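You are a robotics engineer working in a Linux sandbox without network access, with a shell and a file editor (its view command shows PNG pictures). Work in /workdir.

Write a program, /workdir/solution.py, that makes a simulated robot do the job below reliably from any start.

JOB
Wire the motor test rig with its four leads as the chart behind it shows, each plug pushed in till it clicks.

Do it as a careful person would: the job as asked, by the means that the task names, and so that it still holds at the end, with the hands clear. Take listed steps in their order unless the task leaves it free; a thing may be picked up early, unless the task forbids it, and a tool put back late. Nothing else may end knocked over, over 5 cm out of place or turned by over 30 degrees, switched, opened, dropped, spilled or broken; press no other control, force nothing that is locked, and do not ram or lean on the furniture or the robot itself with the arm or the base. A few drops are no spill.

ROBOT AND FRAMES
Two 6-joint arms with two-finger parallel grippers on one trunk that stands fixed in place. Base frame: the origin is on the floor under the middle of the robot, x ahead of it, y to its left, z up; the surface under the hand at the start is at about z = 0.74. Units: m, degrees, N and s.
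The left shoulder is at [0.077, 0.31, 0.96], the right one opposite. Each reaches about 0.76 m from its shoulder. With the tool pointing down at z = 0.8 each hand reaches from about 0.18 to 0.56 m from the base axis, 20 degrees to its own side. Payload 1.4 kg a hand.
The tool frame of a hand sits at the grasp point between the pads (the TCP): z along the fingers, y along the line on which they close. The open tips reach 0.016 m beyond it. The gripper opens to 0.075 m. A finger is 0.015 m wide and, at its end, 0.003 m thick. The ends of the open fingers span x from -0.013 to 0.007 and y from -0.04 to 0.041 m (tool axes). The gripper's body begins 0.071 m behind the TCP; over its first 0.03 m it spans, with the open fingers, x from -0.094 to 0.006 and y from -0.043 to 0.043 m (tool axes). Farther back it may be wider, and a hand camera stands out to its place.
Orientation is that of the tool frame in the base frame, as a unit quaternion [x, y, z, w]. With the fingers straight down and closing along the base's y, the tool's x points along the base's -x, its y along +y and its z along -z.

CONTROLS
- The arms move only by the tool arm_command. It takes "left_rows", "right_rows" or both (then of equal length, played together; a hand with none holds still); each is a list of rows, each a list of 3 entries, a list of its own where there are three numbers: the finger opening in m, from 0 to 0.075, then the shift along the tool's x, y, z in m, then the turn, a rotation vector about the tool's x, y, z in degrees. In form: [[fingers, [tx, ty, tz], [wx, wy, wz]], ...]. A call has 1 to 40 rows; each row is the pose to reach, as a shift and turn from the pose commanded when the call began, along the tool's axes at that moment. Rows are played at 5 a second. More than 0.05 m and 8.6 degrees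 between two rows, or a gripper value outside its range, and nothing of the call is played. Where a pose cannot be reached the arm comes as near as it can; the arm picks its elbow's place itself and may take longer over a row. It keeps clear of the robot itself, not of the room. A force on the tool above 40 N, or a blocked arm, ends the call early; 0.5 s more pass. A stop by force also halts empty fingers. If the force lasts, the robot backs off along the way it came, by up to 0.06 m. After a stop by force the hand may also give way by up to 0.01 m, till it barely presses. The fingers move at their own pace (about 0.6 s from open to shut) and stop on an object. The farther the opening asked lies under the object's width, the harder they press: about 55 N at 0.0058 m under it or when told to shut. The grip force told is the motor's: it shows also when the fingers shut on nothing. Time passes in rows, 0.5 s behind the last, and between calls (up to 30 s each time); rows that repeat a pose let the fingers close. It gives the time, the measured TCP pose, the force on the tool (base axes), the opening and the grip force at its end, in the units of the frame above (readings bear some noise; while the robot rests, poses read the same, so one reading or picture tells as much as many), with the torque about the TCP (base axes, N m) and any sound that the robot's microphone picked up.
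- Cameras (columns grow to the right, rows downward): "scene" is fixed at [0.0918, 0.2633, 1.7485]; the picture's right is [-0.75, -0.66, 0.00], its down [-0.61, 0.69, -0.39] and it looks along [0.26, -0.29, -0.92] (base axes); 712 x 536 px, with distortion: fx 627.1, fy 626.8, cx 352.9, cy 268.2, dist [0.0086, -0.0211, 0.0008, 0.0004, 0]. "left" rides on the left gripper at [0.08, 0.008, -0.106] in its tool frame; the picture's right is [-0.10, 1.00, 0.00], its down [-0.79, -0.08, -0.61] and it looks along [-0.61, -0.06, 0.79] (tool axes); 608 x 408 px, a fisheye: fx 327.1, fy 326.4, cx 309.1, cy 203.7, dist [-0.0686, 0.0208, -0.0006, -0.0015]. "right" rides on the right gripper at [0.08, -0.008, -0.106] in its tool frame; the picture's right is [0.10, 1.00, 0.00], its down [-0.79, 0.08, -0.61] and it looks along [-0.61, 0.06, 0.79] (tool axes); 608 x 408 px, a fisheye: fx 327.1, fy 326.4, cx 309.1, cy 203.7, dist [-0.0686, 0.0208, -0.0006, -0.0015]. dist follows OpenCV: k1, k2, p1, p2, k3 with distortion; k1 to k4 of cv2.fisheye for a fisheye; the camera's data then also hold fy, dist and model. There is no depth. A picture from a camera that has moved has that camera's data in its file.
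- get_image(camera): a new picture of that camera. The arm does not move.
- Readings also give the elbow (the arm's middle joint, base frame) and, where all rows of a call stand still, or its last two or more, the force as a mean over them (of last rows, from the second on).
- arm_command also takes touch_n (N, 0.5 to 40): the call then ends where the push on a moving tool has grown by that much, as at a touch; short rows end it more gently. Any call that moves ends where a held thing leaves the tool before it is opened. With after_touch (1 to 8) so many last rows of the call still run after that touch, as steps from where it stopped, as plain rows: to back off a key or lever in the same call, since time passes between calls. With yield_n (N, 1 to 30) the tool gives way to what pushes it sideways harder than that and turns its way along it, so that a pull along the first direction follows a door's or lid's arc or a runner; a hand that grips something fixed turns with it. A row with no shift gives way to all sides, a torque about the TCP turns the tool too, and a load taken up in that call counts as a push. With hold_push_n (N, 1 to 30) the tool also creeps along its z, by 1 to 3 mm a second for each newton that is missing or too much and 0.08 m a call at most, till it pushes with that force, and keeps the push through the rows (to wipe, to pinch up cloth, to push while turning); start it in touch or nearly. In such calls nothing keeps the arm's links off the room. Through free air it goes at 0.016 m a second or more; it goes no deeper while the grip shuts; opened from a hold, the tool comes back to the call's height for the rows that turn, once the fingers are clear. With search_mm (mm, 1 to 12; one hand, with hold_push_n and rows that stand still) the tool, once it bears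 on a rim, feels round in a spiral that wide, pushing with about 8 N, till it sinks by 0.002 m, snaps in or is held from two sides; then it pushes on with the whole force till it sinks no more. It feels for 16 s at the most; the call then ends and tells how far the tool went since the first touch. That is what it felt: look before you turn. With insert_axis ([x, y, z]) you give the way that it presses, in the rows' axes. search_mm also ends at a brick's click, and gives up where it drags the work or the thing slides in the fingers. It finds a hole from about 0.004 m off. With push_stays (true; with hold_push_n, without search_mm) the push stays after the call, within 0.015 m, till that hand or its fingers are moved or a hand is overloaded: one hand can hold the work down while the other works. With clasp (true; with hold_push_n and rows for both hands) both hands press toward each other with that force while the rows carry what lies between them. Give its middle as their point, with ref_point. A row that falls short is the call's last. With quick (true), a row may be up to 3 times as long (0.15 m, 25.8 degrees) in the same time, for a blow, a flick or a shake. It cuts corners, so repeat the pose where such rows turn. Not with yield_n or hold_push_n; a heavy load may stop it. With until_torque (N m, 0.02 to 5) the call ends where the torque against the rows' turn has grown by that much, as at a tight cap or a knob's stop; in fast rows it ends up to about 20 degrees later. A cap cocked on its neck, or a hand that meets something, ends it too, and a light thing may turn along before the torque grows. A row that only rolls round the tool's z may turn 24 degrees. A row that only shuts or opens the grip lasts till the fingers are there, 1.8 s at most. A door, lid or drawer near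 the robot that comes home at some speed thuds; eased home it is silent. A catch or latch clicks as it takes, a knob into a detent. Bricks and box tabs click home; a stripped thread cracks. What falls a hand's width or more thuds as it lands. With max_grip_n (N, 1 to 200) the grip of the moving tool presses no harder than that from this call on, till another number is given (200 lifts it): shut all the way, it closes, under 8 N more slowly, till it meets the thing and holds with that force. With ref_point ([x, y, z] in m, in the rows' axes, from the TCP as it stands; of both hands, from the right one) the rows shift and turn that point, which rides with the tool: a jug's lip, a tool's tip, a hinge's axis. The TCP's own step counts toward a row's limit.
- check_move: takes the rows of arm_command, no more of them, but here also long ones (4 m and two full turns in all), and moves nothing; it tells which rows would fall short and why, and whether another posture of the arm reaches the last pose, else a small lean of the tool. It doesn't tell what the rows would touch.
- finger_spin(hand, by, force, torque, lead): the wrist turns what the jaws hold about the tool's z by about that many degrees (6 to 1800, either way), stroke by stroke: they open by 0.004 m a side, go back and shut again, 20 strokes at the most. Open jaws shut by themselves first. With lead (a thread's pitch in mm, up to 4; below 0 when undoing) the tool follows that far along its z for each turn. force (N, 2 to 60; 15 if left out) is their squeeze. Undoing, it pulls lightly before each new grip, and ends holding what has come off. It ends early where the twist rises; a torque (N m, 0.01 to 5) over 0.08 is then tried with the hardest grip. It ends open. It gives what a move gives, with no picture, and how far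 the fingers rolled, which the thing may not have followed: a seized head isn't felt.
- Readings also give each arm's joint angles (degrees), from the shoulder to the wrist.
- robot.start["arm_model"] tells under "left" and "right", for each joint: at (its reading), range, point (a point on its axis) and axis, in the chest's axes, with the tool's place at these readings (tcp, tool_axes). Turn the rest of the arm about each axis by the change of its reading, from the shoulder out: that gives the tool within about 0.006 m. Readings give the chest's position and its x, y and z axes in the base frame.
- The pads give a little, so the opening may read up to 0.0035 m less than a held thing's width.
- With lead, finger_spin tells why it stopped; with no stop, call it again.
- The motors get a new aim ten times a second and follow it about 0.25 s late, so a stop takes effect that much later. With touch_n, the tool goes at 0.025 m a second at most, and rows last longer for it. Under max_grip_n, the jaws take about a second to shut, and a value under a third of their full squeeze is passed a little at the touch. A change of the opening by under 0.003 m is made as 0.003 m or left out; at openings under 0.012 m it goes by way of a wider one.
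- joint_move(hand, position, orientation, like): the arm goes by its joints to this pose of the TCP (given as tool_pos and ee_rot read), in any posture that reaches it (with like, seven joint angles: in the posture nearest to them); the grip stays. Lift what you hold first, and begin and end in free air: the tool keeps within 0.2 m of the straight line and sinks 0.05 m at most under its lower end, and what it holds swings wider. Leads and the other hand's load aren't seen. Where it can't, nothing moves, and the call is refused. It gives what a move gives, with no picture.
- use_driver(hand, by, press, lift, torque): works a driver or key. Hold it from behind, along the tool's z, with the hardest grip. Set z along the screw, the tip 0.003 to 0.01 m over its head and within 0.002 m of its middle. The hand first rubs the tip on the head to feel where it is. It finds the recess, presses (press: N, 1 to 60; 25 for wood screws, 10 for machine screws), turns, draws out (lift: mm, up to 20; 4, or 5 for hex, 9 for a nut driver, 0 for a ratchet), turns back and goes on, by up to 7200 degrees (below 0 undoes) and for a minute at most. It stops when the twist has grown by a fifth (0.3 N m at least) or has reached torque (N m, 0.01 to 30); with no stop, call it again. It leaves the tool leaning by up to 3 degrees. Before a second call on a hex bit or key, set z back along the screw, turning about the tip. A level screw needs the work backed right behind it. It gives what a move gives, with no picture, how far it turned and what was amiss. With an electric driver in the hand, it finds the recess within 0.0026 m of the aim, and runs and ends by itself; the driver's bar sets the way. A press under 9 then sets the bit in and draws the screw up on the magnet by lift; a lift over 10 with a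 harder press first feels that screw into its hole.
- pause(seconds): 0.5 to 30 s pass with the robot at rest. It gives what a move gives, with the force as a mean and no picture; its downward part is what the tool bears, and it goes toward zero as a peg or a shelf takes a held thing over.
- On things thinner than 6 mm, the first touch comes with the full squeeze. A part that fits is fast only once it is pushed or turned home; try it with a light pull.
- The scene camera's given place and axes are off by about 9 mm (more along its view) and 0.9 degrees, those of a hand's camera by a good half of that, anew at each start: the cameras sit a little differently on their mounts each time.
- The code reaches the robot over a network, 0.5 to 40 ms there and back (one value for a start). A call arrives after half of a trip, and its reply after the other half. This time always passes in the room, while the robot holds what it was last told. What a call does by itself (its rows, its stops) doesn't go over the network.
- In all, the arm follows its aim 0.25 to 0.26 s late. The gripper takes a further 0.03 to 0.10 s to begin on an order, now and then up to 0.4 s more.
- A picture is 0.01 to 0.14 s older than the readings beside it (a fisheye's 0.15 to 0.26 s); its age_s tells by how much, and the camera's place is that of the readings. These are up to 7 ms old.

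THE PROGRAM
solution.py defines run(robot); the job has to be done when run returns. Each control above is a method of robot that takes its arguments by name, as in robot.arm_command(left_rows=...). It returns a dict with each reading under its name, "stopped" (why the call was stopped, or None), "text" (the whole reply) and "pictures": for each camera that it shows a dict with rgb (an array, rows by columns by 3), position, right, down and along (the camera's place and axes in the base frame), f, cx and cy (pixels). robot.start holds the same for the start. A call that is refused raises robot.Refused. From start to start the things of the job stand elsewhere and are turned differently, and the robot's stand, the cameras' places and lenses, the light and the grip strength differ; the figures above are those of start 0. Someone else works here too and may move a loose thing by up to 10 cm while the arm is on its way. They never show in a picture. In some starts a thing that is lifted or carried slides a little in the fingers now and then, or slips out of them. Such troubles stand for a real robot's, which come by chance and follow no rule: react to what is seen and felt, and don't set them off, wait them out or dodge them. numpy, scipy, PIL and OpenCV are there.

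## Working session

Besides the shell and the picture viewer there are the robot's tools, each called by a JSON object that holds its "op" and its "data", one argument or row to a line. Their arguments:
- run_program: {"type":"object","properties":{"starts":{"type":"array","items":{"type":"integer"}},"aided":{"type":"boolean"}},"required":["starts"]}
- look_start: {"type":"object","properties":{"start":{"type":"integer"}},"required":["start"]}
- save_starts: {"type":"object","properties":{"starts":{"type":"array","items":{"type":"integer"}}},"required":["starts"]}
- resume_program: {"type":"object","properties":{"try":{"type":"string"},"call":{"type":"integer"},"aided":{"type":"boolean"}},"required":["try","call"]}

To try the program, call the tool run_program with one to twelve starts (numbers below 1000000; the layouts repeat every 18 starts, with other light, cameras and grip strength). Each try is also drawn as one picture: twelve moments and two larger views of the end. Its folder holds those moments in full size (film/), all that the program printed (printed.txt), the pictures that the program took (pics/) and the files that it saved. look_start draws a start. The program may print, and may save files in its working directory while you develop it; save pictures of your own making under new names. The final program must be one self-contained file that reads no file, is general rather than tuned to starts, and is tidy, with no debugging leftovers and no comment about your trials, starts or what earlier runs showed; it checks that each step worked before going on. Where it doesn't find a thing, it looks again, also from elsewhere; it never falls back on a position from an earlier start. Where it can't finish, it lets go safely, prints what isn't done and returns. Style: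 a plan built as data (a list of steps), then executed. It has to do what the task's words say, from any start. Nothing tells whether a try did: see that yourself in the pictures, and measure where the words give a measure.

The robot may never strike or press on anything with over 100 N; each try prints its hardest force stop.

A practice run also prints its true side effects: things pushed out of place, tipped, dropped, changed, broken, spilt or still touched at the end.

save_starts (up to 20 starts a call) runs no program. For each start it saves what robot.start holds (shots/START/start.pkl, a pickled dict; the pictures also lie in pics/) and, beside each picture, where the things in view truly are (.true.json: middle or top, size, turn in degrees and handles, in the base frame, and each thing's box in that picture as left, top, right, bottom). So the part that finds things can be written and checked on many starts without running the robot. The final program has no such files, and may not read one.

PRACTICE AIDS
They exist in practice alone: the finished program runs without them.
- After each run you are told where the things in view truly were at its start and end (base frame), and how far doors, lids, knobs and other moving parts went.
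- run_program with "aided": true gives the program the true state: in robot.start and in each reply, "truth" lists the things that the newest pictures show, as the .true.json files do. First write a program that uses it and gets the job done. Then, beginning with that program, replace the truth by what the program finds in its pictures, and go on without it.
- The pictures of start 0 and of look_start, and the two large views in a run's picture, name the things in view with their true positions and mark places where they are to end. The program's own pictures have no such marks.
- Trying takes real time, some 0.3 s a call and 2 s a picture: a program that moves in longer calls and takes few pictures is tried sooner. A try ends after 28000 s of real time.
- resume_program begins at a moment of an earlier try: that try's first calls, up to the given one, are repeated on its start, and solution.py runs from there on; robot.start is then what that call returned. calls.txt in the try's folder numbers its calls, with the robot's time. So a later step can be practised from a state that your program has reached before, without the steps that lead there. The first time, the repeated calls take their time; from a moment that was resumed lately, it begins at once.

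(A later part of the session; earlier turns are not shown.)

```bash
cd /workdir/dev; cat p6_arm.py
```

```text
class Friction:
    """How far each joint rests from its command: at `centre - band` after turning forward, `centre + band` after back."""

    def __init__(self):
        self.values = np.c_[np.zeros(6), [0.35, 1.4, 1.1, 0.8, 0.7, 0.85]]
        self.cover = np.array([np.diag([doubt, doubt]) ** 2 for doubt in (0.1, 0.4, 0.3, 0.2, 0.15, 0.15)])

    def lead(self, ways):
        """How far the command has to run ahead of joints that turn these ways."""
        return ways * self.values[:, 1] - self.values[:, 0]

    def learn(self, travel, ways, lead, sliding):
        drift = np.minimum(0.04 * np.sqrt(travel) + 0.03, 0.3) * np.array([0.3, 1, 1, 0.5, 0.4, 0.4])
        self.cover += drift[:, None, None] ** 2 * np.diag([0.3, 1.0])
        surprise = lead - self.lead(ways)
        for j in np.flatnonzero(sliding | (ways * surprise > 0)):
            slopes = np.array([-1.0, ways[j]])
            gain = self.cover[j] @ slopes / (slopes @ self.cover[j] @ slopes + 0.02 ** 2)
            self.values[j] += gain * surprise[j]
            self.cover[j] -= np.outer(gain, slopes @ self.cover[j])
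        self.values[:, 1] = np.clip(self.values[:, 1], 0.1, 3.0)

    def reset_centre(self, doubt):
        self.values[:, 0] = 0
        self.cover = np.array([np.diag([doubt, 0.25]) ** 2] * 6)


class Setback(Exception):
    """Something didn't go as planned; the step is begun again from a new look."""


class Arm:
    """One arm with its camera. Poses are true ones in the rig frame, as far as the pictures have taught them.

    `errors` holds what is being learnt: the joints' offsets, the rig's place, the camera's place on the hand, and
    the place of the plug that the hand is about to take.
    """

    def __init__(self, robot, side, heard):
        self.robot, self.side, self.heard, self.outward = robot, side, heard, 1 if side == "left" else -1
        start = robot.start
        self.chain = Chain(start["arm_model"][side], pose(np.array(start["chest axes"]).T, start["chest position"]))
        self.read(start)
        self.command, self.grip, self.seen_at = self.angles, min(self.opening, 0.075), self.angles
        self.friction, self.adrift = Friction(), True
        view = View(start["pictures"][side])
        self.nominal_mount = inverse(self.chain.forward(self.angles)[0]) @ view.reported
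        self.errors, self.cover = np.zeros(24), block_diag(np.diag(DOUBTS ** 2), LYING_DOUBT)
        self.watched, self.knows_rig = np.eye(4), False
        self.find_fingers(view)

    def read(self, reply):
        tool = pose(Rotation.from_quat(reply[self.side + "_ee_rot"]).as_matrix(), reply[self.side + "_tool_pos"])
        self.angles = self.chain.solve(tool, np.array(reply[self.side + "_joint angles"])[self.chain.moving])[0]
        self.opening = reply[self.side + "_opening"]
        self.listen(reply)

    def listen(self, reply):
        self.heard.update(re.findall("[a-z]+", str(reply.get("heard") or "")))

    # ---- where things are

    def rig(self, errors):
        return nudged(pose(None, BENCH), errors[6:12])

    def tool_for(self, errors):
        return inverse(self.rig(errors)) @ self.chain.forward(self.angles + errors[:6])[0]

    def mount_for(self, errors):
        return nudged(self.nominal_mount, errors[12:18])

    def camera_for(self, errors):
        return self.tool_for(errors) @ self.mount_for(errors)

    def plug_for(self, errors):
        return nudged(self.watched, errors[18:])

    @property
    def tool(self):
        return self.tool_for(self.errors)

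    @property
    def mount(self):
        return self.mount_for(self.errors)

    def angles_for(self, goal, near):
        return self.chain.solve(self.rig(self.errors) @ goal, near + self.errors[:6], JOINT_STOPS)[0] - self.errors[:6]

    def strain(self, goal):
        """How awkward a pose is for this arm: 0 with room to spare in every joint, 1 or more where it is out of reach."""
        angles, reached = self.chain.solve(self.rig(self.errors) @ goal, EASY_POSTURE * [self.outward, 1, 1, 1, 1, 1])
        room = np.minimum(angles - self.chain.limits[:, 0], self.chain.limits[:, 1] - angles)
        return float(np.exp(1 - room / JOINT_MARGINS).max()) if reached else np.inf

    # ---- looking

    def learn(self, predict, measure):
        """Correct the errors by a pose that `measure(guess, covariance)` finds; it gives None where it finds none."""
        guess = predict(self.errors)
        slopes = np.array([difference(predict(self.errors + probe), guess) / 1e-4 for probe in 1e-4 * np.eye(24)]).T
        before = slopes @ self.cover @ slopes.T
        found = measure(guess, before)
        if found is None:
            return False
        gain = self.cover @ slopes.T @ np.linalg.inv(before)
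        self.errors = self.errors + gain @ difference(found[0], guess)
        for _ in range(2):
            self.errors += gain @ difference(found[0], predict(self.errors))
        self.cover = self.cover - gain @ (before - found[1]) @ gain.T
        return True

    def find_fingers(self, view):
        def measure(guess, cover):
            mount, rest, share = find_mount(view, guess, cover, self.opening)
            return (mount, rest) if share > 0.45 else None
        return self.learn(self.mount_for, measure)

    def find_rig(self, view):
        def measure(guess, cover):
            if np.trace(cover[3:, 3:]) < 0.015 ** 2:
                camera, rest, view.marks = fine_camera(view, guess, cover, guess)
            if len(view.marks) < 5:
                camera, rest, view.marks = fine_camera(view, guess, cover, rough_camera(view, guess, cover))
            return (camera, rest) if len(view.marks) >= 3 else None
        return self.learn(self.camera_for, measure)

    def watch(self, place, doubt):
        self.watched, self.errors[18:] = place, 0
        self.cover = block_diag(self.cover[:18, :18], doubt)

    def find_plug(self, view, kind, least):
        """Find the watched plug again. Seen from several heights it is placed in space, and it steadies the hand."""
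        def measure(guess, cover):
            rough = rough_plug(view, np.eye(4), kind, guess, cover + spread(3, 0.002))
            place, rest, share = fine_plug(view, np.eye(4), kind, guess, cover, rough)
            note("_fit", share=share)
            return (place, rest) if share > least else None
        self.cover[18:, 18:] += spread(0.7, 0.0003)
        return self.learn(lambda errors: inverse(self.camera_for(errors)) @ self.plug_for(errors), measure)

    def look(self, fingers=False):
        """Take a picture and work out where it was taken from."""
        reply = self.robot.get_image(camera=self.side)
        self.listen(reply)
        view = View(reply["pictures"][self.side])
        self.cover[:6, :6] += np.diag(0.04 ** 2 + 0.06 ** 2 * np.minimum(np.abs(self.angles - self.seen_at), 30))
        self.seen_at = self.angles
        if fingers:
            self.find_fingers(view)
        view.free &= ~hand_mask(view, self.mount, self.opening)
        self.find_rig(view)
        view.pose = self.camera_for(self.errors)
        return view

    def forget_rig(self):
        self.errors[:12] = 0
        self.cover = block_diag(np.diag(DOUBTS[:12] ** 2), self.cover[12:, 12:])

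    # ---- moving

    def rows_between(self, last, command):
        """Joint commands that lead from one to the other in steps short enough for a row."""
        step = difference(self.chain.forward(command)[0], self.chain.forward(last)[0])
        if np.linalg.norm(step[3:]) < 0.048 and np.degrees(np.linalg.norm(step[:3])) < 8.3:
            return [command]
        middle = (last + command) / 2
        return self.rows_between(last, middle) + self.rows_between(middle, command)

    def send(self, commands):
        """Play joint commands as rows. Tells whether they ran to their end."""
        steps = [step for pair in zip([self.command] + commands, commands) for step in self.rows_between(*pair)]
        for first in range(0, len(steps), 40):
            origin = inverse(self.chain.forward(self.command)[0])
            shifts = [origin @ self.chain.forward(step)[0] for step in steps[first:first + 40]]
            rows = [[self.grip, shift[:3, 3].tolist(), Rotation.from_matrix(shift[:3, :3]).as_rotvec(degrees=True).tolist()]
                    for shift in shifts]
            try:
                reply = self.robot.arm_command(**{self.side + "_rows": rows})
            except self.robot.Refused as refusal:
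                raise Setback(f"a move was refused: {refusal}") from refusal
            self.read(reply)
            if reply["stopped"] or "out of reach" in reply["text"]:
                self.command, self.adrift = self.angles, True
                self.friction.reset_centre(1.0)
                return False
            self.command = steps[first:first + 40][-1]
        return True

    def anchor(self):
        """Rows build on the last command, which is known only roughly after a stop; a move by joints sets it afresh."""
        tool = self.chain.forward(self.command)[0]
        like = np.zeros(7)
        like[self.chain.moving] = self.command
        try:
            self.read(self.robot.joint_move(hand=self.side, position=tool[:3, 3].tolist(), like=like.tolist(),
                                            orientation=Rotation.from_matrix(tool[:3, :3]).as_quat().tolist()))
        except self.robot.Refused:
            return
        self.adrift = False
        self.friction.reset_centre(0.15)

    def play(self, track, rest=3, daring=1.0, free=True):
        """Take the joints along this track, with the command leading them as their friction asks."""
        start = self.angles
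        lead, ways, turned_at, commands = self.command - start, np.zeros(6), start, []
        for before, after in zip([start] + track, track):
            new_ways = np.where(np.abs(after - before) > 0.02, np.sign(after - before), ways)
            turned_at, ways = np.where(new_ways != ways, before, turned_at), new_ways
            wanted = self.friction.lead(ways)
            lead = np.where(ways != 0, wanted - (1 - daring) * np.clip(wanted - lead, -2, 2) / 2, lead)
            commands.append(after + lead)
        if not self.send(commands + commands[-1:] * rest):
            raise Setback(f"the {self.side} arm was stopped")
        if free:
            self.friction.learn(np.abs(self.angles - start), ways, self.command - self.angles,
                                ways * (self.angles - turned_at) > 0.1)

    def follow(self, goals, pace=0.03, **manner):
        """Move straight through these poses at `pace` metres a row."""
        track, here = [self.angles], self.tool
        for goal in goals:
            step = difference(goal, here)
            count = int(max(np.linalg.norm(step[3:]) / pace, np.degrees(np.linalg.norm(step[:3])) / 6)) + 1
            for part in np.arange(1, count + 1) / count:
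                track.append(self.angles_for(nudged(here, part * step), track[-1]))
            here = goal
        self.play(track[1:], **manner)

    def travel(self, goal, level, pace=0.03):
        """Rise to this level, cross over and come down to the goal."""
        up, over = (shifted(place, z=max(0, level - place[2, 3])) for place in (self.tool, goal))
        self.follow([up, up, over, over, goal], pace)
        if self.adrift and goal[2, 3] > 0.2:
            self.anchor()
        self.settle(goal, 0.02)
        if distance(self.tool, goal) > 0.03:
            raise Setback(f"the {self.side} hand didn't get where it was sent")

    def settle(self, goal, within):
        """Top up a move through free air till the hand rests at the goal or gets no nearer."""
        gap = np.inf
        while within < distance(self.tool, goal) < 0.8 * gap:
            gap = distance(self.tool, goal)
            self.follow([goal], rest=2, daring=0.85)

    def dab(self, goal, free=False):
        """Draw back and creep forward to the goal, every joint arriving from one side so that it comes to rest exactly."""
        end = self.angles_for(goal, self.angles)
        begin = self.angles_for(shifted(goal, x=-0.012), end)
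        run_up = np.where(end >= begin, 1, -1) * np.maximum(0, 0.5 - np.abs(end - begin) / 2)
        clear = self.angles_for(shifted(self.tool, x=-0.006), self.angles)
        creep = [begin + (end - begin) * part - run_up * max(0, 1 - 2 * part) for part in np.linspace(0, 1, 9)]
        self.play([clear, clear, creep[0]] + creep, rest=1, free=free)
        note("_dab", side=self.side, begin=begin, end=end, got=self.angles, command=self.command, friction=self.friction.values.copy(), free=free)

    def pressing(self, goal, point, force):
        """The command under which the soft joints rest at the goal while `point` (tool axes) exerts this force."""
        angles = self.angles_for(goal, self.angles)
        ways = np.clip((self.angles_for(shifted(goal, x=0.002 * np.sign(force[0])), angles) - angles) / 0.05, -1, 1)
        tool, slopes = self.chain.forward(angles + self.errors[:6])
        push = self.rig(self.errors)[:3, :3] @ force
        torques = np.degrees(slopes).T @ np.r_[np.cross(tool[:3, :3] @ point, push), push]
        return angles + self.friction.lead(ways) + torques / STIFFNESS

    def push(self, goal, point, force):
        """Exert this force for a moment, and ease off again."""
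        force = np.array(force, float)
        light, firm = self.pressing(goal, point, force / abs(force[0])), self.pressing(goal, point, force)
        self.send(list(np.linspace(light, firm, int(abs(force[0]) / 5) + 2)) + [firm, firm, light, light])

    def fingers(self, opening):
        self.grip = opening
        self.send([self.command] * 4)
```

```bash
cd /workdir/dev; cat p9_job.py
```

```text
# ---------------------------------------------------------------- handling a plug

EMPTY_LEVEL, CARRY_LEVEL = 0.115, 0.09
WIDE_OPEN = 0.07
CLICKS = {"snap", "click"}
PROBE_FORCE, SEATING_FORCES = 15, (24, 27, 30, 30, 32, 32)
# Where round the socket's seen middle the nose is tried, as y and z.
SEEK = 0.0008 * np.array([(0, 0), (0, 0), (0, -1), (0, 1), (1, 0), (-1, 0), (0, 0), (0, -2), (0, 2), (1, -1), (-1, 1),
                          (1, 1), (-1, -1)])


class Handling:
    """One plug's way from the table into a socket, or to a better place on the table."""

    def __init__(self, grasp):
        self.grasp, self.arm, self.plug, self.kind = grasp, grasp.arm, grasp.plug, grasp.plug.kind
        self.taken = self.held = None  # the plug's pose in the tool frame: as it was gripped, and as last seen

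    @property
    def place(self):
        return self.arm.tool @ self.held

    def tool_for(self, place):
        return place @ inverse(self.held)

    def see_lying(self, least=0.3):
        """Look at the plug on the table again; tells whether it is there. It may have been nudged since."""
        arm, view = self.arm, self.arm.look()
        found = arm.find_plug(view, self.kind, max(least, 0.6))
        if not found:
            arm.watch(self.plug.pose, arm.cover[18:, 18:] + spread((2, 2, 5), (0.002, 0.004, 0.001)))
            found = arm.find_plug(view, self.kind, least)
        note("lying", view=view, camera=arm.camera_for(arm.errors), kind=self.kind, place=arm.plug_for(arm.errors), moved=(arm.plug_for(arm.errors), self.plug.pose), tool=(arm.tool, self.grasp.tool(arm.plug_for(arm.errors))))
        self.plug.pose = arm.plug_for(arm.errors)
        return found

    def see_held(self):
        self.check_grip()
        view = self.arm.look()
        self.held, share = find_held(view, self.arm.mount, self.kind, self.taken, self.arm.opening)
        note("held", view=view, kind=self.kind, place=self.place, share=share, hidden=hidden_share(view, self.kind, self.place), moved=(self.place, self.arm.tool @ self.taken), hand=self.arm.opening, held=self.held, mount=self.arm.mount)
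        if not self.kind.round and hidden_share(view, self.kind, self.place) > 0.15:
            raise Setback("a cord is caught between the fingers")
        if share < 0.45:
            raise Setback("the plug doesn't sit well in the fingers")

    def check_grip(self):
        width = self.grasp.hold.width(self.kind)
        if not width - (0.0036 if self.grasp.hold.on_body else 0.006) < self.arm.opening < width + 0.0015:
            raise Setback("the fingers don't hold the plug as they should")

    def above(self, height, aside=0.0):
        return shifted(self.grasp.tool(self.plug.pose), y=aside, z=height)

    def approach(self):
        """Bring the open fingers just over the plug, brushing aside any cord that hangs there."""
        arm, grasp = self.arm, self.grasp
        arm.grip = grasp.opening
        arm.travel(self.above(0.07), EMPTY_LEVEL)
        arm.watch(self.plug.pose, self.plug.doubt + spread(2, 0.0015))
        if grasp.entry is None:
            if not self.see_lying():
                raise Setback("the plug isn't where it was seen")
            arm.follow([self.above(0.016)], pace=0.014)
        else:
            self.see_lying(least=0.8)
            arm.grip = NEARLY_SHUT
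            arm.follow([self.above(0.06, grasp.entry)] * 3 + [self.above(0.013, grasp.entry)], pace=0.012, rest=2)
            arm.settle(self.above(0.013, grasp.entry), 0.005)
            arm.follow([self.above(0.013)], pace=0.006, rest=1, free=False)
            arm.fingers(grasp.opening)
        arm.settle(self.above(0.015 if grasp.entry is None else 0.012), 0.002)
        if not self.see_lying():
            raise Setback("the plug isn't where it was seen")

    def straddle(self):
        """Lower the fingers on both sides of the plug."""
        arm, aim = self.arm, np.zeros(3)
        for tolerance in (0.0025, 0.0035, 0.005):
            arm.follow([shifted(self.above(0), *aim)], pace=0.006, free=False)
            self.see_lying()
            miss = arm.tool[:3, 3] - self.above(0)[:3, 3]
            if max(abs(miss @ self.plug.pose[:3, 0]), miss[2]) < tolerance:
                return
            aim -= 0.7 * np.clip(miss, -0.003, 0.003)
            arm.follow([shifted(arm.tool, z=max(0, 0.013 - miss[2])), shifted(self.above(0.014), *aim)], pace=0.01, rest=2)
        raise Setback("something keeps the fingers from getting down beside the plug")

    def take(self):
        arm, hold = self.arm, self.grasp.hold
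        self.approach()
        self.straddle()
        middle = apply(inverse(arm.tool) @ self.plug.pose, (hold.along, 0, 0)) * (1, 0, 1)
        along = unit(self.plug.pose[:3, 0] @ arm.tool[:3, :3] * (1, 0, 1))
        across = np.array([0, -1 if hold.backward else 1, 0])
        self.taken = self.held = pose(np.c_[along, across, np.cross(along, across)], middle - hold.along * along)
        arm.fingers(0.0)
        note("grip", opening=arm.opening)
        self.check_grip()

    def lift(self):
        """Draw the plug up and back, out from under whatever lies across its nose."""
        arm, back = self.arm, -0.022 * self.plug.pose[:2, 0]
        arm.follow([shifted(arm.tool, z=0.006), shifted(arm.tool, *back, 0.018), shifted(arm.tool, *back, 0.035)], pace=0.012)
        self.check_grip()
        if self.grasp.entry is not None and self.grasp.target is None:
            self.see_held()

    def lay_down(self, place):
        self.arm.travel(shifted(self.tool_for(place), z=0.02), CARRY_LEVEL - 0.03, 0.02)
        self.check_grip()
        self.arm.look()
        self.arm.follow([self.tool_for(place)], pace=0.008, free=False)
        self.plug.pose = self.place
        self.let_go(0.03)

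    def let_go(self, room=0.013):
        self.arm.fingers(max(self.grasp.hold.width(self.kind) + room, self.arm.grip))
        self.held = None
        self.arm.follow([shifted(self.arm.tool, x=-0.006, z=0.05)], pace=0.015, rest=1)

    def carry(self, place):
        """The farther the way, the higher it leads, so that the trailing end hops over what lies between."""
        goal = self.tool_for(place)
        self.arm.travel(goal, np.clip(distance(goal, self.arm.tool) - 0.13, CARRY_LEVEL, 0.22), 0.02)

    def plug_in(self, socket):
        """Feel for the socket with light dabs of the nose, then push the plug in till it clicks."""
        arm, nose = self.arm, self.kind.nose[0]
        mouth = shifted(socket_pose(socket), x=-nose)
        # In front of a module of its own colour a plug doesn't show; raised, it has the white chart behind it.
        front = next(module[3] for module in MODULES if module[1] < SOCKETS[socket] < module[0])
        rise = 0.085 if likeness(np.array(front), self.kind.hue) > 0.5 else 0.0
        self.carry(shifted(mouth, x=-0.022, z=rise))
        self.see_held()
        if rise:
            arm.follow([self.tool_for(shifted(mouth, x=-0.022))], pace=0.02)
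            arm.look()
        arm.dab(self.tool_for(shifted(mouth, x=-0.007)), free=True)
        arm.look()
        aim = -0.5 * self.miss(socket)
        note("dry", at=(self.place, mouth))
        for offset in SEEK:
            for _ in range(4):
                arm.dab(self.tool_for(shifted(mouth, 0.002, *(aim + offset))))
                self.check_grip()
                view = arm.look()
                miss = self.miss(socket) - offset
                note("dab", at=(self.place, mouth), offset=offset, miss=miss, view=view, kind=self.kind, place=self.place, hand=arm.opening)
                aim -= 0.6 * np.clip(miss, -0.002, 0.002)
                if np.abs(miss).max() < 0.0009:
                    break
            touched = self.place[0, 3]
            if self.press((PROBE_FORCE, 0, 0)):
                return
            if self.place[0, 3] > min(touched + 0.0015, 0.003 - nose):
                if self.push_home(socket):
                    return
                self.press((-12, 0, 0))
            else:
                self.touches_face()
            clear = shifted(arm.tool, x=min(0, -0.014 - nose - self.place[0, 3]))
            arm.follow([clear, shifted(clear, z=rise)], pace=0.01, free=False)
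            self.see_held()
            if rise:
                arm.follow([clear], pace=0.02)
        raise Setback(f"the plug didn't go into {socket}")

    def miss(self, socket):
        return (apply(self.place, (self.kind.nose[0], 0, 0)) - socket_pose(socket)[:3, 3])[1:]

    def push_home(self, socket):
        """Push ever harder on a plug whose nose is in the socket, leaning against any drift that would jam it."""
        lean = np.zeros(2)
        for force in SEATING_FORCES:
            lean = np.clip(lean - 2000 * (self.miss(socket) - (0, 0.0004)), -8, 8)
            if self.press((force, *lean)):
                return True
        return False

    def press(self, force):
        """Push on the plug where it is; tells whether it clicked."""
        tip = apply(self.place, (self.kind.nose[0], 0, 0))
        self.arm.heard -= CLICKS
        self.arm.push(self.tool_for(pose(None, tip + (0.002 - self.kind.nose[0], 0, 0))), self.held[:3, 3], force)
        self.check_grip()
        view = self.arm.look()
        note("press", force=np.round(force).astype(int).tolist(), heard="snap" * bool(self.arm.heard & CLICKS), place=self.place, view=view, kind=self.kind, hand=self.arm.opening)
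        return bool(self.arm.heard & CLICKS)

    def touches_face(self):
        """The nose rests on the rig's front: that tells how far the plug is from the camera."""
        ray = unit(self.held[:3, 3] - self.arm.mount[:3, 3])
        gap = np.clip(-self.kind.nose[0] - self.place[0, 3], -0.001, 0.004)
        self.taken = pose(self.taken[:3, :3], self.taken[:3, 3] + ray * gap)

    def give_up(self, origin):
        """Put back where it was taken whatever the hand still holds, and lift the hand clear."""
        arm = self.arm
        if self.held is not None and arm.opening > 0.004 and arm.tool[2, 3] > 0.03:
            arm.follow([shifted(arm.tool, x=min(0, -0.05 - arm.tool[0, 3]))], pace=0.01, free=False)
            self.lay_down(origin)
        else:
            self.let_go()


# ---------------------------------------------------------------- the job

LEADS = {"motor lead": BLACK, "supply lead": RED, "signal lead": BLUE, "power lead": RED}
CHART = [("motor lead", "STAND IN"), ("motor lead", "DRIVER MOTOR"), ("supply lead", "SUPPLY OUT"), ("supply lead", "METER IN"),
         ("signal lead", "THROTTLE OUT"), ("signal lead", "DRIVER SIGNAL"), ("power lead", "METER OUT"), ("power lead", "DRIVER POWER")]
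LOOKOUTS = [(-0.15, 0.0), (-0.22, 0.05), (-0.12, -0.05), (-0.2, -0.1), (-0.2, 0.1)]
ATTEMPTS = 6
STANDS_OUT = 0.0035


class Job:
    def __init__(self, robot):
        self.heard = set()
        self.left, self.right = self.arms = [Arm(robot, side, self.heard) for side in ("left", "right")]
        self.table = Table(LEADS)
        self.parked, self.found, self.inspected = set(), set(), True

    def park(self, arm):
        if arm not in self.parked:
            arm.travel(inverse(arm.rig(arm.errors)) @ hand_pose((0.28, 0.45 * arm.outward, 0.99), 0), 0.2, 0.04)
            self.parked.add(arm)

    def call_up(self, arm):
        self.park(self.left if arm is self.right else self.right)
        self.parked.discard(arm)

    @staticmethod
    def lookout(arm, x, y):
        """The nearest pose to this place from which an arm can look down on the table and the rig."""
        places = (hand_pose((x, y + step * arm.outward, 0.23), 0) for step in np.arange(0, 0.5, 0.02))
        return next((place for place in places if arm.strain(place) < 0.5), None)

    def look_down(self, arm, x, y, opening=WIDE_OPEN):
        self.call_up(arm)
        place = self.lookout(arm, x, y)
        if place is None:
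            return None
        arm.grip = opening
        arm.travel(place, EMPTY_LEVEL, 0.04)
        view = arm.look(fingers=True)
        arm.knows_rig |= len(view.marks) >= 8
        if not arm.knows_rig:
            arm.forget_rig()
            return None
        self.table.take_in(view)
        note("survey", view=view, table=self.table)
        return view

    def handiest(self, y):
        return min(self.arms, key=lambda arm: 0.1 * (arm in self.parked) - y * arm.outward)

    def survey(self):
        """Find the rig with both hands' cameras, and the leads before it."""
        for x, aside in LOOKOUTS:
            if self.found == set(KINDS) and all(arm.knows_rig for arm in self.arms):
                return
            for arm in (self.right, self.left):
                self.look_down(arm, x, aside + 0.13 * arm.outward, NEARLY_SHUT)
            for kind in set(KINDS) - self.found:
                if all(plug.fresh for plug in self.table.plugs if plug.kind is kind):
                    self.table.pair_up(kind)
                    self.found.add(kind)

    def find(self, plugs, socket):
        """Those of the plugs that can be seen now, looked for where they should be and then all over the table."""
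        other_end = self.table.other_end(plugs[0])
        expected = min((plug.pose[1, 3] for plug in plugs), key=lambda y: abs(y - SOCKETS[socket]))
        if other_end not in plugs:
            expected = np.clip(expected, other_end.pose[1, 3] - 0.2, other_end.pose[1, 3] + 0.2)
        nearby = [(x, expected + aside) for x, aside in LOOKOUTS[:3]]
        for count, (x, y) in enumerate(nearby + list(product((-0.14, -0.22), (0.17, 0.0, -0.17)))):
            if (all if count < 2 else any)(plug.fresh for plug in plugs):
                break
            y = np.clip(y, -0.22, 0.22)
            self.look_down(self.handiest(y), x, y, (WIDE_OPEN, NEARLY_SHUT)[count % 2])
        return [plug for plug in plugs if plug.fresh]

    def connect(self, lead, socket):
        """Put a loose end of this lead into the socket."""
        failed = []
        for _ in range(ATTEMPTS):
            if socket in self.table.seated or LEADS[lead] not in self.found:
                return
            plugs = self.find([plug for plug in self.table.plugs if plug.lead == lead], socket)
            grasp = choose_grasp([arm for arm in self.arms if arm.knows_rig], self.table, plugs, socket, failed)
            note("grasp", grasp=grasp, socket=socket)
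            if grasp is None:
                return
            if not self.handle(grasp, socket):
                failed.append((grasp.plug, grasp.hold))
            if "pop" in self.heard:
                self.inspect()

    def handle(self, grasp, socket):
        """Take a plug and bring it where the grasp is meant to; tells whether that worked."""
        self.call_up(grasp.arm)
        self.table.disturbed()
        self.inspected = False
        handling = Handling(grasp)
        try:
            handling.take()
            if grasp.target is not None:
                handling.lift()
                handling.lay_down(grasp.target)
                return True
            if socket not in self.table.seated:
                handling.lift()
                handling.plug_in(socket)
            elif not handling.push_home(socket):
                handling.let_go()
                return False
            self.table.seat(grasp.plug, socket)
            handling.let_go()
            return True
        except Setback as setback:
            note("setback", why=setback)
            try:
                handling.give_up(grasp.plug.pose)
            except Setback:
                handling.let_go()
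            return False

    def inspect(self):
        """Look at every socket that was filled. A plug that stands out is pushed home; one that is gone counts as loose."""
        if self.inspected:
            return
        self.heard.clear()
        gaps = {}
        for ((x, aside), opening), y in product(zip(LOOKOUTS, (WIDE_OPEN, NEARLY_SHUT, WIDE_OPEN)), (-0.13, 0.13)):
            doubtful = [socket for socket in self.table.seated if gaps.get(socket, np.inf) > STANDS_OUT]
            if any(abs(SOCKETS[socket] - y) < 0.17 for socket in doubtful):
                view = self.look_down(self.handiest(y), x, y + aside, opening)
                for socket in doubtful if view else []:
                    gap = find_seated(view, self.table.seated[socket].kind, socket_pose(socket))
                    if gap is not None:
                        gaps[socket] = min(gap, gaps.get(socket, np.inf))
        note("inspect", gaps=" ".join(f"{k[-5:]}:{v * 1000:.0f}" for k, v in gaps.items() if v > 0.002) + f" of {len(gaps)}")
        self.inspected = True
        for socket, gap in gaps.items():
            plug = self.table.seated[socket]
            if gap == np.inf:
                self.table.unseat(socket)
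            elif gap > STANDS_OUT:
                plug.pose, plug.doubt = shifted(socket_pose(socket), x=-gap), spread(2, 0.001)
                grasps = plugging_grasps(self.arms, Surroundings(self.table, plug), plug, plug.pose, socket)
                self.handle(min(grasps, key=lambda grasp: grasp.cost), socket)

    def withdraw(self):
        for arm in self.arms:
            self.park(arm)


def run(robot):
    job = Job(robot)
    wiring = [(job.survey,)] + [(job.connect, lead, socket) for lead, socket in CHART] + [(job.inspect,)]
    plan = 3 * wiring + [(job.withdraw,)]
    for action, *details in plan:
        try:
            action(*details)
        except Setback as setback:
            print("Setback:", setback)
    for lead, socket in CHART:
        if socket not in job.table.seated:
            print(f"Not done: the {lead} isn't in {socket}.")
```

```bash
cd /workdir/dev; cat p7_table.py p8_grasps.py
```

```text
# ---------------------------------------------------------------- the table

CELL = 0.002
CORNER = np.array([-0.34, -0.34])
GRID = CORNER + CELL * np.stack(np.mgrid[:170, :340], axis=-1)

# What the hand keeps clear of, as ranges of x, y and z: the rig, its base, and whatever stands to the right of it.
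FIXTURES = [((0.0, 0.2), (right, left), (0, top)) for left, right, top, _, _ in MODULES] + [
    ((-0.006, 0.2), (-0.262, 0.262), (0, 0.012)), ((0.025, 0.2), (-0.262, 0.262), (0, 0.13)),
    ((-0.24, 0.1), (-0.6, -0.308), (0, 0.02)), ((-0.24, 0.1), (-0.6, -0.318), (0, 0.062))]


def socket_pose(socket):
    return pose(None, (0, SOCKETS[socket], SOCKET_HEIGHT))


def cells(points):
    index = np.clip(np.rint((points[..., :2] - CORNER) / CELL).astype(int), 0, np.array(GRID.shape[:2]) - 1)
    return index[..., 0], index[..., 1]


def clearances(blocked):
    """For each cell, how far away the nearest blocked one is."""
    return CELL * np.minimum(cv2.distanceTransform((~blocked).astype(np.uint8), cv2.DIST_L2, 5), 50)


@dataclass(eq=False)
class Plug:
    """One end of a lead. It is `fresh` if it has been seen since the last thing was moved."""
    kind: Kind
    lead: str
    pose: np.ndarray = None
    doubt: np.ndarray = None
    fresh: bool = False

    def update(self, place, doubt):
        """Note where the plug has been seen. Half hidden it may seem turned end for end; it hasn't if it lies where it did."""
        middle = (-self.kind.body[0] / 2, 0, 0)
        if self.pose is None or self.pose[:3, 0] @ place[:3, 0] > -0.9 or np.linalg.norm(
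                apply(place, middle) - apply(self.pose, middle)) > 0.015:
            self.pose, self.doubt = place, doubt
        self.fresh = True

    def footprint(self):
        local = apply(inverse(self.pose), np.dstack([GRID, np.zeros(GRID.shape[:2])]))
        nose = (local[..., 0] > 0) & (local[..., 0] < self.kind.nose[0]) & (np.abs(local[..., 1]) < self.kind.nose[1] / 2)
        return nose | (np.abs(local[..., 0] + self.kind.body[0] / 2) < self.kind.body[0] / 2) & (
            np.abs(local[..., 1]) < self.kind.body[1] / 2)


class Table:
    """What is known of the loose plugs, the cords and the sockets that have been filled."""

    def __init__(self, leads):
        self.plugs = [Plug(kind, lead) for lead, kind in leads.items() for _ in range(2)]
        self.seated = {}  # the plug in each socket
        self.cords = {kind: np.zeros(GRID.shape[:2], bool) for kind in KINDS}

    def seat(self, plug, socket):
        self.plugs = [other for other in self.plugs if other is not plug]
        self.seated[socket], plug.pose = plug, socket_pose(socket)

    def unseat(self, socket):
        self.plugs.append(self.seated.pop(socket))

    def other_end(self, plug):
        return next(other for other in [*self.plugs, *self.seated.values()] if other.lead == plug.lead and other is not plug)

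    def disturbed(self):
        for plug in self.plugs:
            plug.fresh = False

    def take_in(self, view):
        """Bring plugs and cords up to date from a picture taken from above."""
        floor = view.on_level(np.mgrid[:view.width, :view.height].T, 0.005).reshape(view.height, view.width, 3)
        region = (view.free & (floor[..., 0] < -0.008) & (floor[..., 0] > -0.33) & (np.abs(floor[..., 1]) < 0.31)
                  & (np.abs(floor[..., 1] - view.pose[1, 3]) < 0.25))
        for plug in self.seated.values():
            region &= ~silhouette(view, plug_parts(plug.kind), plug.pose, 3)
        inner = cv2.erode(region.astype(np.uint8), np.ones((7, 7))) > 0
        bodies = np.zeros(region.shape, bool)
        for kind in KINDS:
            known = [plug for plug in self.plugs if plug.kind is kind]
            found = [hit[1:] for hit in find_plugs(view, kind, region)] if known else []
            self.match(known, [hit for hit in found if shows_whole(view, inner, kind, hit[0])],
                       lambda place: shows_whole(view, inner, kind, place))
            for place, _ in found:
                bodies |= silhouette(view, plug_parts(kind)[0 if kind.round else 2:], place, 2)
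        pixels = view.project(np.dstack([GRID, np.full(GRID.shape[:2], 0.003)]))
        seen = view.shows(pixels) & (sample(region.astype(np.float32), pixels) > 0.9)
        for kind in KINDS:
            self.cords[kind][seen] = sample(cord_likeness(view, kind) * ~bodies, pixels)[seen] > 0.4

    @staticmethod
    def match(known, found, in_sight):
        """Give each pose that was found to the plug that it most likely belongs to."""
        def cost(plug, place):
            if plug.pose is None:
                return 0.02 ** 2
            gap = distance(plug.pose, place)
            return gap ** 2 + (0 if gap < 0.02 or in_sight(plug.pose) else 0.1 ** 2)

        costs = np.array([[cost(plug, place) for place, _ in found] for plug in known]).reshape(len(known), len(found))
        for row, column in zip(*linear_sum_assignment(costs + 1e-6 * np.arange(len(found)))):
            known[row].update(*found[column])

    def pair_up(self, kind):
        """Sort the four plugs of two leads of one colour into pairs by following their cords; the left pair first."""
        plugs = [plug for plug in self.plugs if plug.kind is kind]
        if len(plugs) < 4:
            return
        toll = np.where(self.cords[kind], 0.01, 1.0)
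        index = np.arange(toll.size).reshape(toll.shape)
        a, b = np.r_[index[1:].ravel(), index[:, 1:].ravel()], np.r_[index[:-1].ravel(), index[:, :-1].ravel()]
        tails = [index[cells(apply(plug.pose, (-0.04, 0, 0)))] for plug in plugs]
        graph = csr_matrix((np.minimum(toll.flat[a], toll.flat[b]), (a, b)), shape=(toll.size, toll.size))
        gaps = dijkstra(graph, directed=False, indices=tails)[:, tails]
        pairs = min((((0, 1), (2, 3)), ((0, 2), (1, 3)), ((0, 3), (1, 2))), key=lambda two: gaps[two[0]] + gaps[two[1]])
        pairs = sorted(pairs, key=lambda pair: -sum(plugs[i].pose[1, 3] for i in pair))
        for lead, (a, b) in zip([plug.lead for plug in plugs[::2]], pairs):
            plugs[a].lead = plugs[b].lead = lead


def shows_whole(view, region, kind, place):
    """Whether both ends of a plug's body lie in this region of the picture."""
    pixels = view.project(apply(place, [[(0, 0, 0), (-kind.body[0], 0, 0)]]))
    return bool((view.shows(pixels) & (sample(region.astype(np.float32), pixels) > 0.5)).all())


# ---------------------------------------------------------------- choosing how to take a plug

@dataclass(frozen=True)
class Hold:
    """A way to take a lying plug: the hand's lean, its place along the plug, and whether it faces the cord."""
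    pitch: float
    along: float
    price: float
    backward: bool = False

    @property
    def on_body(self):
        return self.along > -0.03

    def width(self, kind):
        return kind.body[1] if self.on_body else 0.008

    def tool(self, kind, place, aside=0.0):
        """The tool at a plug in this place: upright, and with its fingertips no lower than the plug's underside."""
        lean, dip = np.radians(self.pitch), np.clip(np.degrees(-place[2, 0]), -5, 10)
        middle = apply(place, (self.along, 0, 0))
        middle[2] = max(middle[2] - kind.body[2] / 2, -0.0008)
        height = 0.0014 + FINGER[0][0] * np.cos(lean) + FINGER_BACK * np.sin(lean)
        return (pose(turn("yz", (dip, heading_of(place))), middle)
                @ hand_pose((0, aside, height), self.pitch, 180 * self.backward))


PLUGGING_HOLDS = [Hold(38, -0.0238, 0.0), Hold(44, -0.0245, 0.05), Hold(32, -0.0228, 0.08)]
CARRYING_HOLDS = [Hold(25, -0.020, 0.0), Hold(0, -0.015, 0.02), Hold(0, -0.013, 0.06, True),
                  Hold(25, -0.044, 0.15), Hold(0, -0.043, 0.15), Hold(0, -0.038, 0.2, True)]
# How much wider than the plug the fingers open, and how far off its middle they come down.
STRADDLES = [(0.020, 0), (0.013, 0), (0.008, 0), (0.014, 0.0035), (0.014, -0.0035)]
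NEARLY_SHUT = 0.004
HANGING_REACH = 0.2
CAMERA_HOUSING = ((0.062, 0.108), (-0.026, 0.026), (-0.135, -0.092))
# Where a springy cord lets a plug lie still beside the lead's other end: how far aside, how far behind, turned how far away.
RESTING = [(0.14, 0.075, 43), (0.155, 0.087, 50), (0.17, 0.098, 56), (0.185, 0.11, 62), (0.2, 0.12, 68)]
BRUSH, DETOUR, CROSSING, RETRY, HOPELESS = 0.15, 0.9, 1.0, 0.4, 3.5


@dataclass
class Grasp:
    plug: Plug
    arm: Arm
    hold: Hold
    aside: float
    opening: float
    cost: float
    target: np.ndarray = None  # where the plug is to be laid down; None if it goes straight into its socket
    entry: float = None  # how far to the left the fingers come down shut, to brush a cord aside; None if there is no need

    def tool(self, place):
        return self.hold.tool(self.plug.kind, place, self.aside)


@lru_cache(None)
def hand_points(opening):
    """Points along the edges of the fingers, their rail and the camera, in tool axes."""
    ends = np.concatenate([part.ends for part in gripper(opening) + [block(*CAMERA_HOUSING)]])
    return np.concatenate([np.linspace(a, b, 7) for a, b in ends])


def risk(clearance):
    return np.exp(-clearance / 0.002)


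class Surroundings:
    """How much room there is round one plug: to other plugs, to cords that lie or hang, and to all that stands higher."""

    def __init__(self, table, plug):
        self.kind, nothing = plug.kind, [np.zeros(GRID.shape[:2], bool)]
        others = [other.footprint() for other in table.plugs if other is not plug and other.pose is not None]
        self.plugs = clearances(np.any(others + nothing, axis=0))
        self.cords = clearances(np.any([table.cords[other.kind] for other in table.plugs] + nothing, axis=0))
        self.strands = np.array([SOCKETS[socket] for socket, other in table.seated.items() if other is not plug])
        self.boxes = np.array(FIXTURES + [((-length, 0), (y - half, y + half), (0, SOCKET_HEIGHT + 0.006))
                                          for y in self.strands for length, half in ((0.03, 0.011), (0.042, 0.004))])

    def headroom(self, points):
        return np.maximum(self.boxes[..., 0] - points[:, None], points[:, None] - self.boxes[..., 1]).max(-1).min()

    def strand_room(self, points):
        """How near the lower ones of these points come to the cords that hang straight out from the filled sockets."""
        low = points[(points[:, 2] < SOCKET_HEIGHT + 0.004) & (points[:, 0] > -HANGING_REACH)]
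        return np.abs(low[:, 1, None] - self.strands).min(initial=0.1)

    def needs_brush(self, tool, opening):
        return min(self.strand_room(apply(tool, hand_points(round(gap, 4)))) for gap in (opening, opening / 2, 0.0)) < 0.008

    def grasp_risk(self, place, hold, extra, aside):
        """The risk of fingers that come down like this hitting something, or of a cord getting between them."""
        tool = hold.tool(self.kind, place, aside)
        points = apply(tool, hand_points(round(hold.width(self.kind) + extra, 4)))
        low = points[points[:, 2] < tool[2, 3] - 0.005]
        local = apply(inverse(place), low)
        inside = 0.006 if hold.on_body else 0.009
        swept = [apply(place, local * (1, part, 1))[np.abs(local[:, 1] * part) > inside] for part in (1, 0.75, 0.5)]
        cords = self.cords[cells(np.concatenate(swept))].min(initial=1.0)
        return (risk(extra / 2 - abs(aside)) + risk(self.plugs[cells(low)].min()) + 0.4 * risk(cords)
                + 2 * risk(self.headroom(points) - 0.001) + BRUSH * risk(self.strand_room(points)))

    def best_straddle(self, place, hold):
        cost, extra, aside = min((self.grasp_risk(place, hold, *straddle), *straddle) for straddle in STRADDLES)
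        return cost + hold.price, hold.width(self.kind) + extra, aside

    def best_entry(self, grasp):
        """Where shut fingers can come down between the hanging cords; None if no such cord is in the open fingers' way."""
        tool = grasp.tool(grasp.plug.pose)

        def cost(aside):
            points = apply(shifted(tool, y=aside, z=0.013), hand_points(NEARLY_SHUT))
            outside = not self.strands.min() < tool[1, 3] + aside < self.strands.max()
            return 4 * abs(aside) + np.exp(-self.strand_room(points) / 0.012) + 0.35 * outside + 2 * risk(self.headroom(points))

        return min(np.arange(-0.06, 0.061, 0.004), key=cost) if self.needs_brush(tool, grasp.opening) else None

    def crowding(self, place):
        patch = np.array([(x, y, 0) for x in np.arange(-0.036, 0.013, 0.004) for y in np.arange(-0.02, 0.021, 0.004)])
        index = cells(apply(place, patch))
        return risk(self.plugs[index].min()) + risk(self.cords[index]).mean() ** 0.5


def plugging_grasps(arms, around, plug, place, socket):
    """The ways to take a plug that lies at `place` such that the same arm can put it into the socket."""
    for hold in PLUGGING_HOLDS:
        cost, opening, aside = around.best_straddle(place, hold)
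        for arm in arms:
            strains = [arm.strain(hold.tool(plug.kind, where)) for where in (place, socket_pose(socket))]
            if max(strains) < 1:
                yield Grasp(plug, arm, hold, aside, opening, cost + sum(strains))


def resting_places(plug, other_end):
    """Poses on the table in which a plug stays when it is let go, and what speaks against each."""
    level = pose(turn("z", heading_of(other_end.pose)), other_end.pose[:3, 3] * (1, 1, 0))
    natural = np.sign(apply(inverse(level), plug.pose[:3, 3])[1])
    for (aside, behind, away), side, slack in product(RESTING, (1, -1), (0, -0.015, 0.015)):
        place = level @ pose(turn("z", side * away), (slack - behind, side * aside, plug.kind.body[2] / 2))
        if -0.26 < place[0, 3] < -0.05 and abs(place[1, 3]) < 0.26:
            yield place, CROSSING * (side != natural) + 5 * abs(slack)


def carrying_grasps(arms, around, plug, other_end, socket):
    """The ways to take a plug and lay it where it can be taken for its socket."""
    spots = []
    for place, cost in resting_places(plug, other_end):
        onward = min((grasp.cost for grasp in plugging_grasps(arms, around, plug, place, socket)), default=np.inf)
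        spots.append((cost + onward + around.crowding(place) + distance(place, plug.pose), place))
    spots.sort(key=lambda spot: spot[0])
    for hold, arm in product(CARRYING_HOLDS, arms):
        strain = arm.strain(hold.tool(plug.kind, plug.pose))
        if strain < 1:
            cost, opening, aside = around.best_straddle(plug.pose, hold)
            for onward, place in spots:
                if arm.strain(hold.tool(plug.kind, place)) < 0.5:
                    yield Grasp(plug, arm, hold, aside, opening, DETOUR + cost + strain + 0.5 * onward, target=place)
                    break


def choose_grasp(arms, table, plugs, socket, failed):
    """The best way to bring one of these plugs to the socket, or at least nearer to it.

    Of two loose ends the one nearer to the socket leads the way, so that the other trails without the cord looping.
    """
    def price(grasp):
        other_end = table.other_end(grasp.plug)
        behind = other_end in table.plugs and (
            abs(grasp.plug.pose[1, 3] - SOCKETS[socket]) > abs(other_end.pose[1, 3] - SOCKETS[socket]) + 0.02)
        return grasp.cost + CROSSING * behind + RETRY * sum(
            (plug is grasp.plug) * (1 + (hold == grasp.hold)) / 2 for plug, hold in failed
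            if (hold in PLUGGING_HOLDS) == (grasp.target is None))

    rooms = {plug: Surroundings(table, plug) for plug in plugs}
    grasps = [grasp for plug in plugs for grasp in plugging_grasps(arms, rooms[plug], plug, plug.pose, socket)]
    if min(map(price, grasps), default=np.inf) > DETOUR:
        grasps += [grasp for plug in plugs
                   for grasp in carrying_grasps(arms, rooms[plug], plug, table.other_end(plug), socket)]
    grasp = min((grasp for grasp in grasps if grasp.cost < HOPELESS), key=price, default=None)
    return grasp and replace(grasp, entry=rooms[grasp.plug].best_entry(grasp))
```

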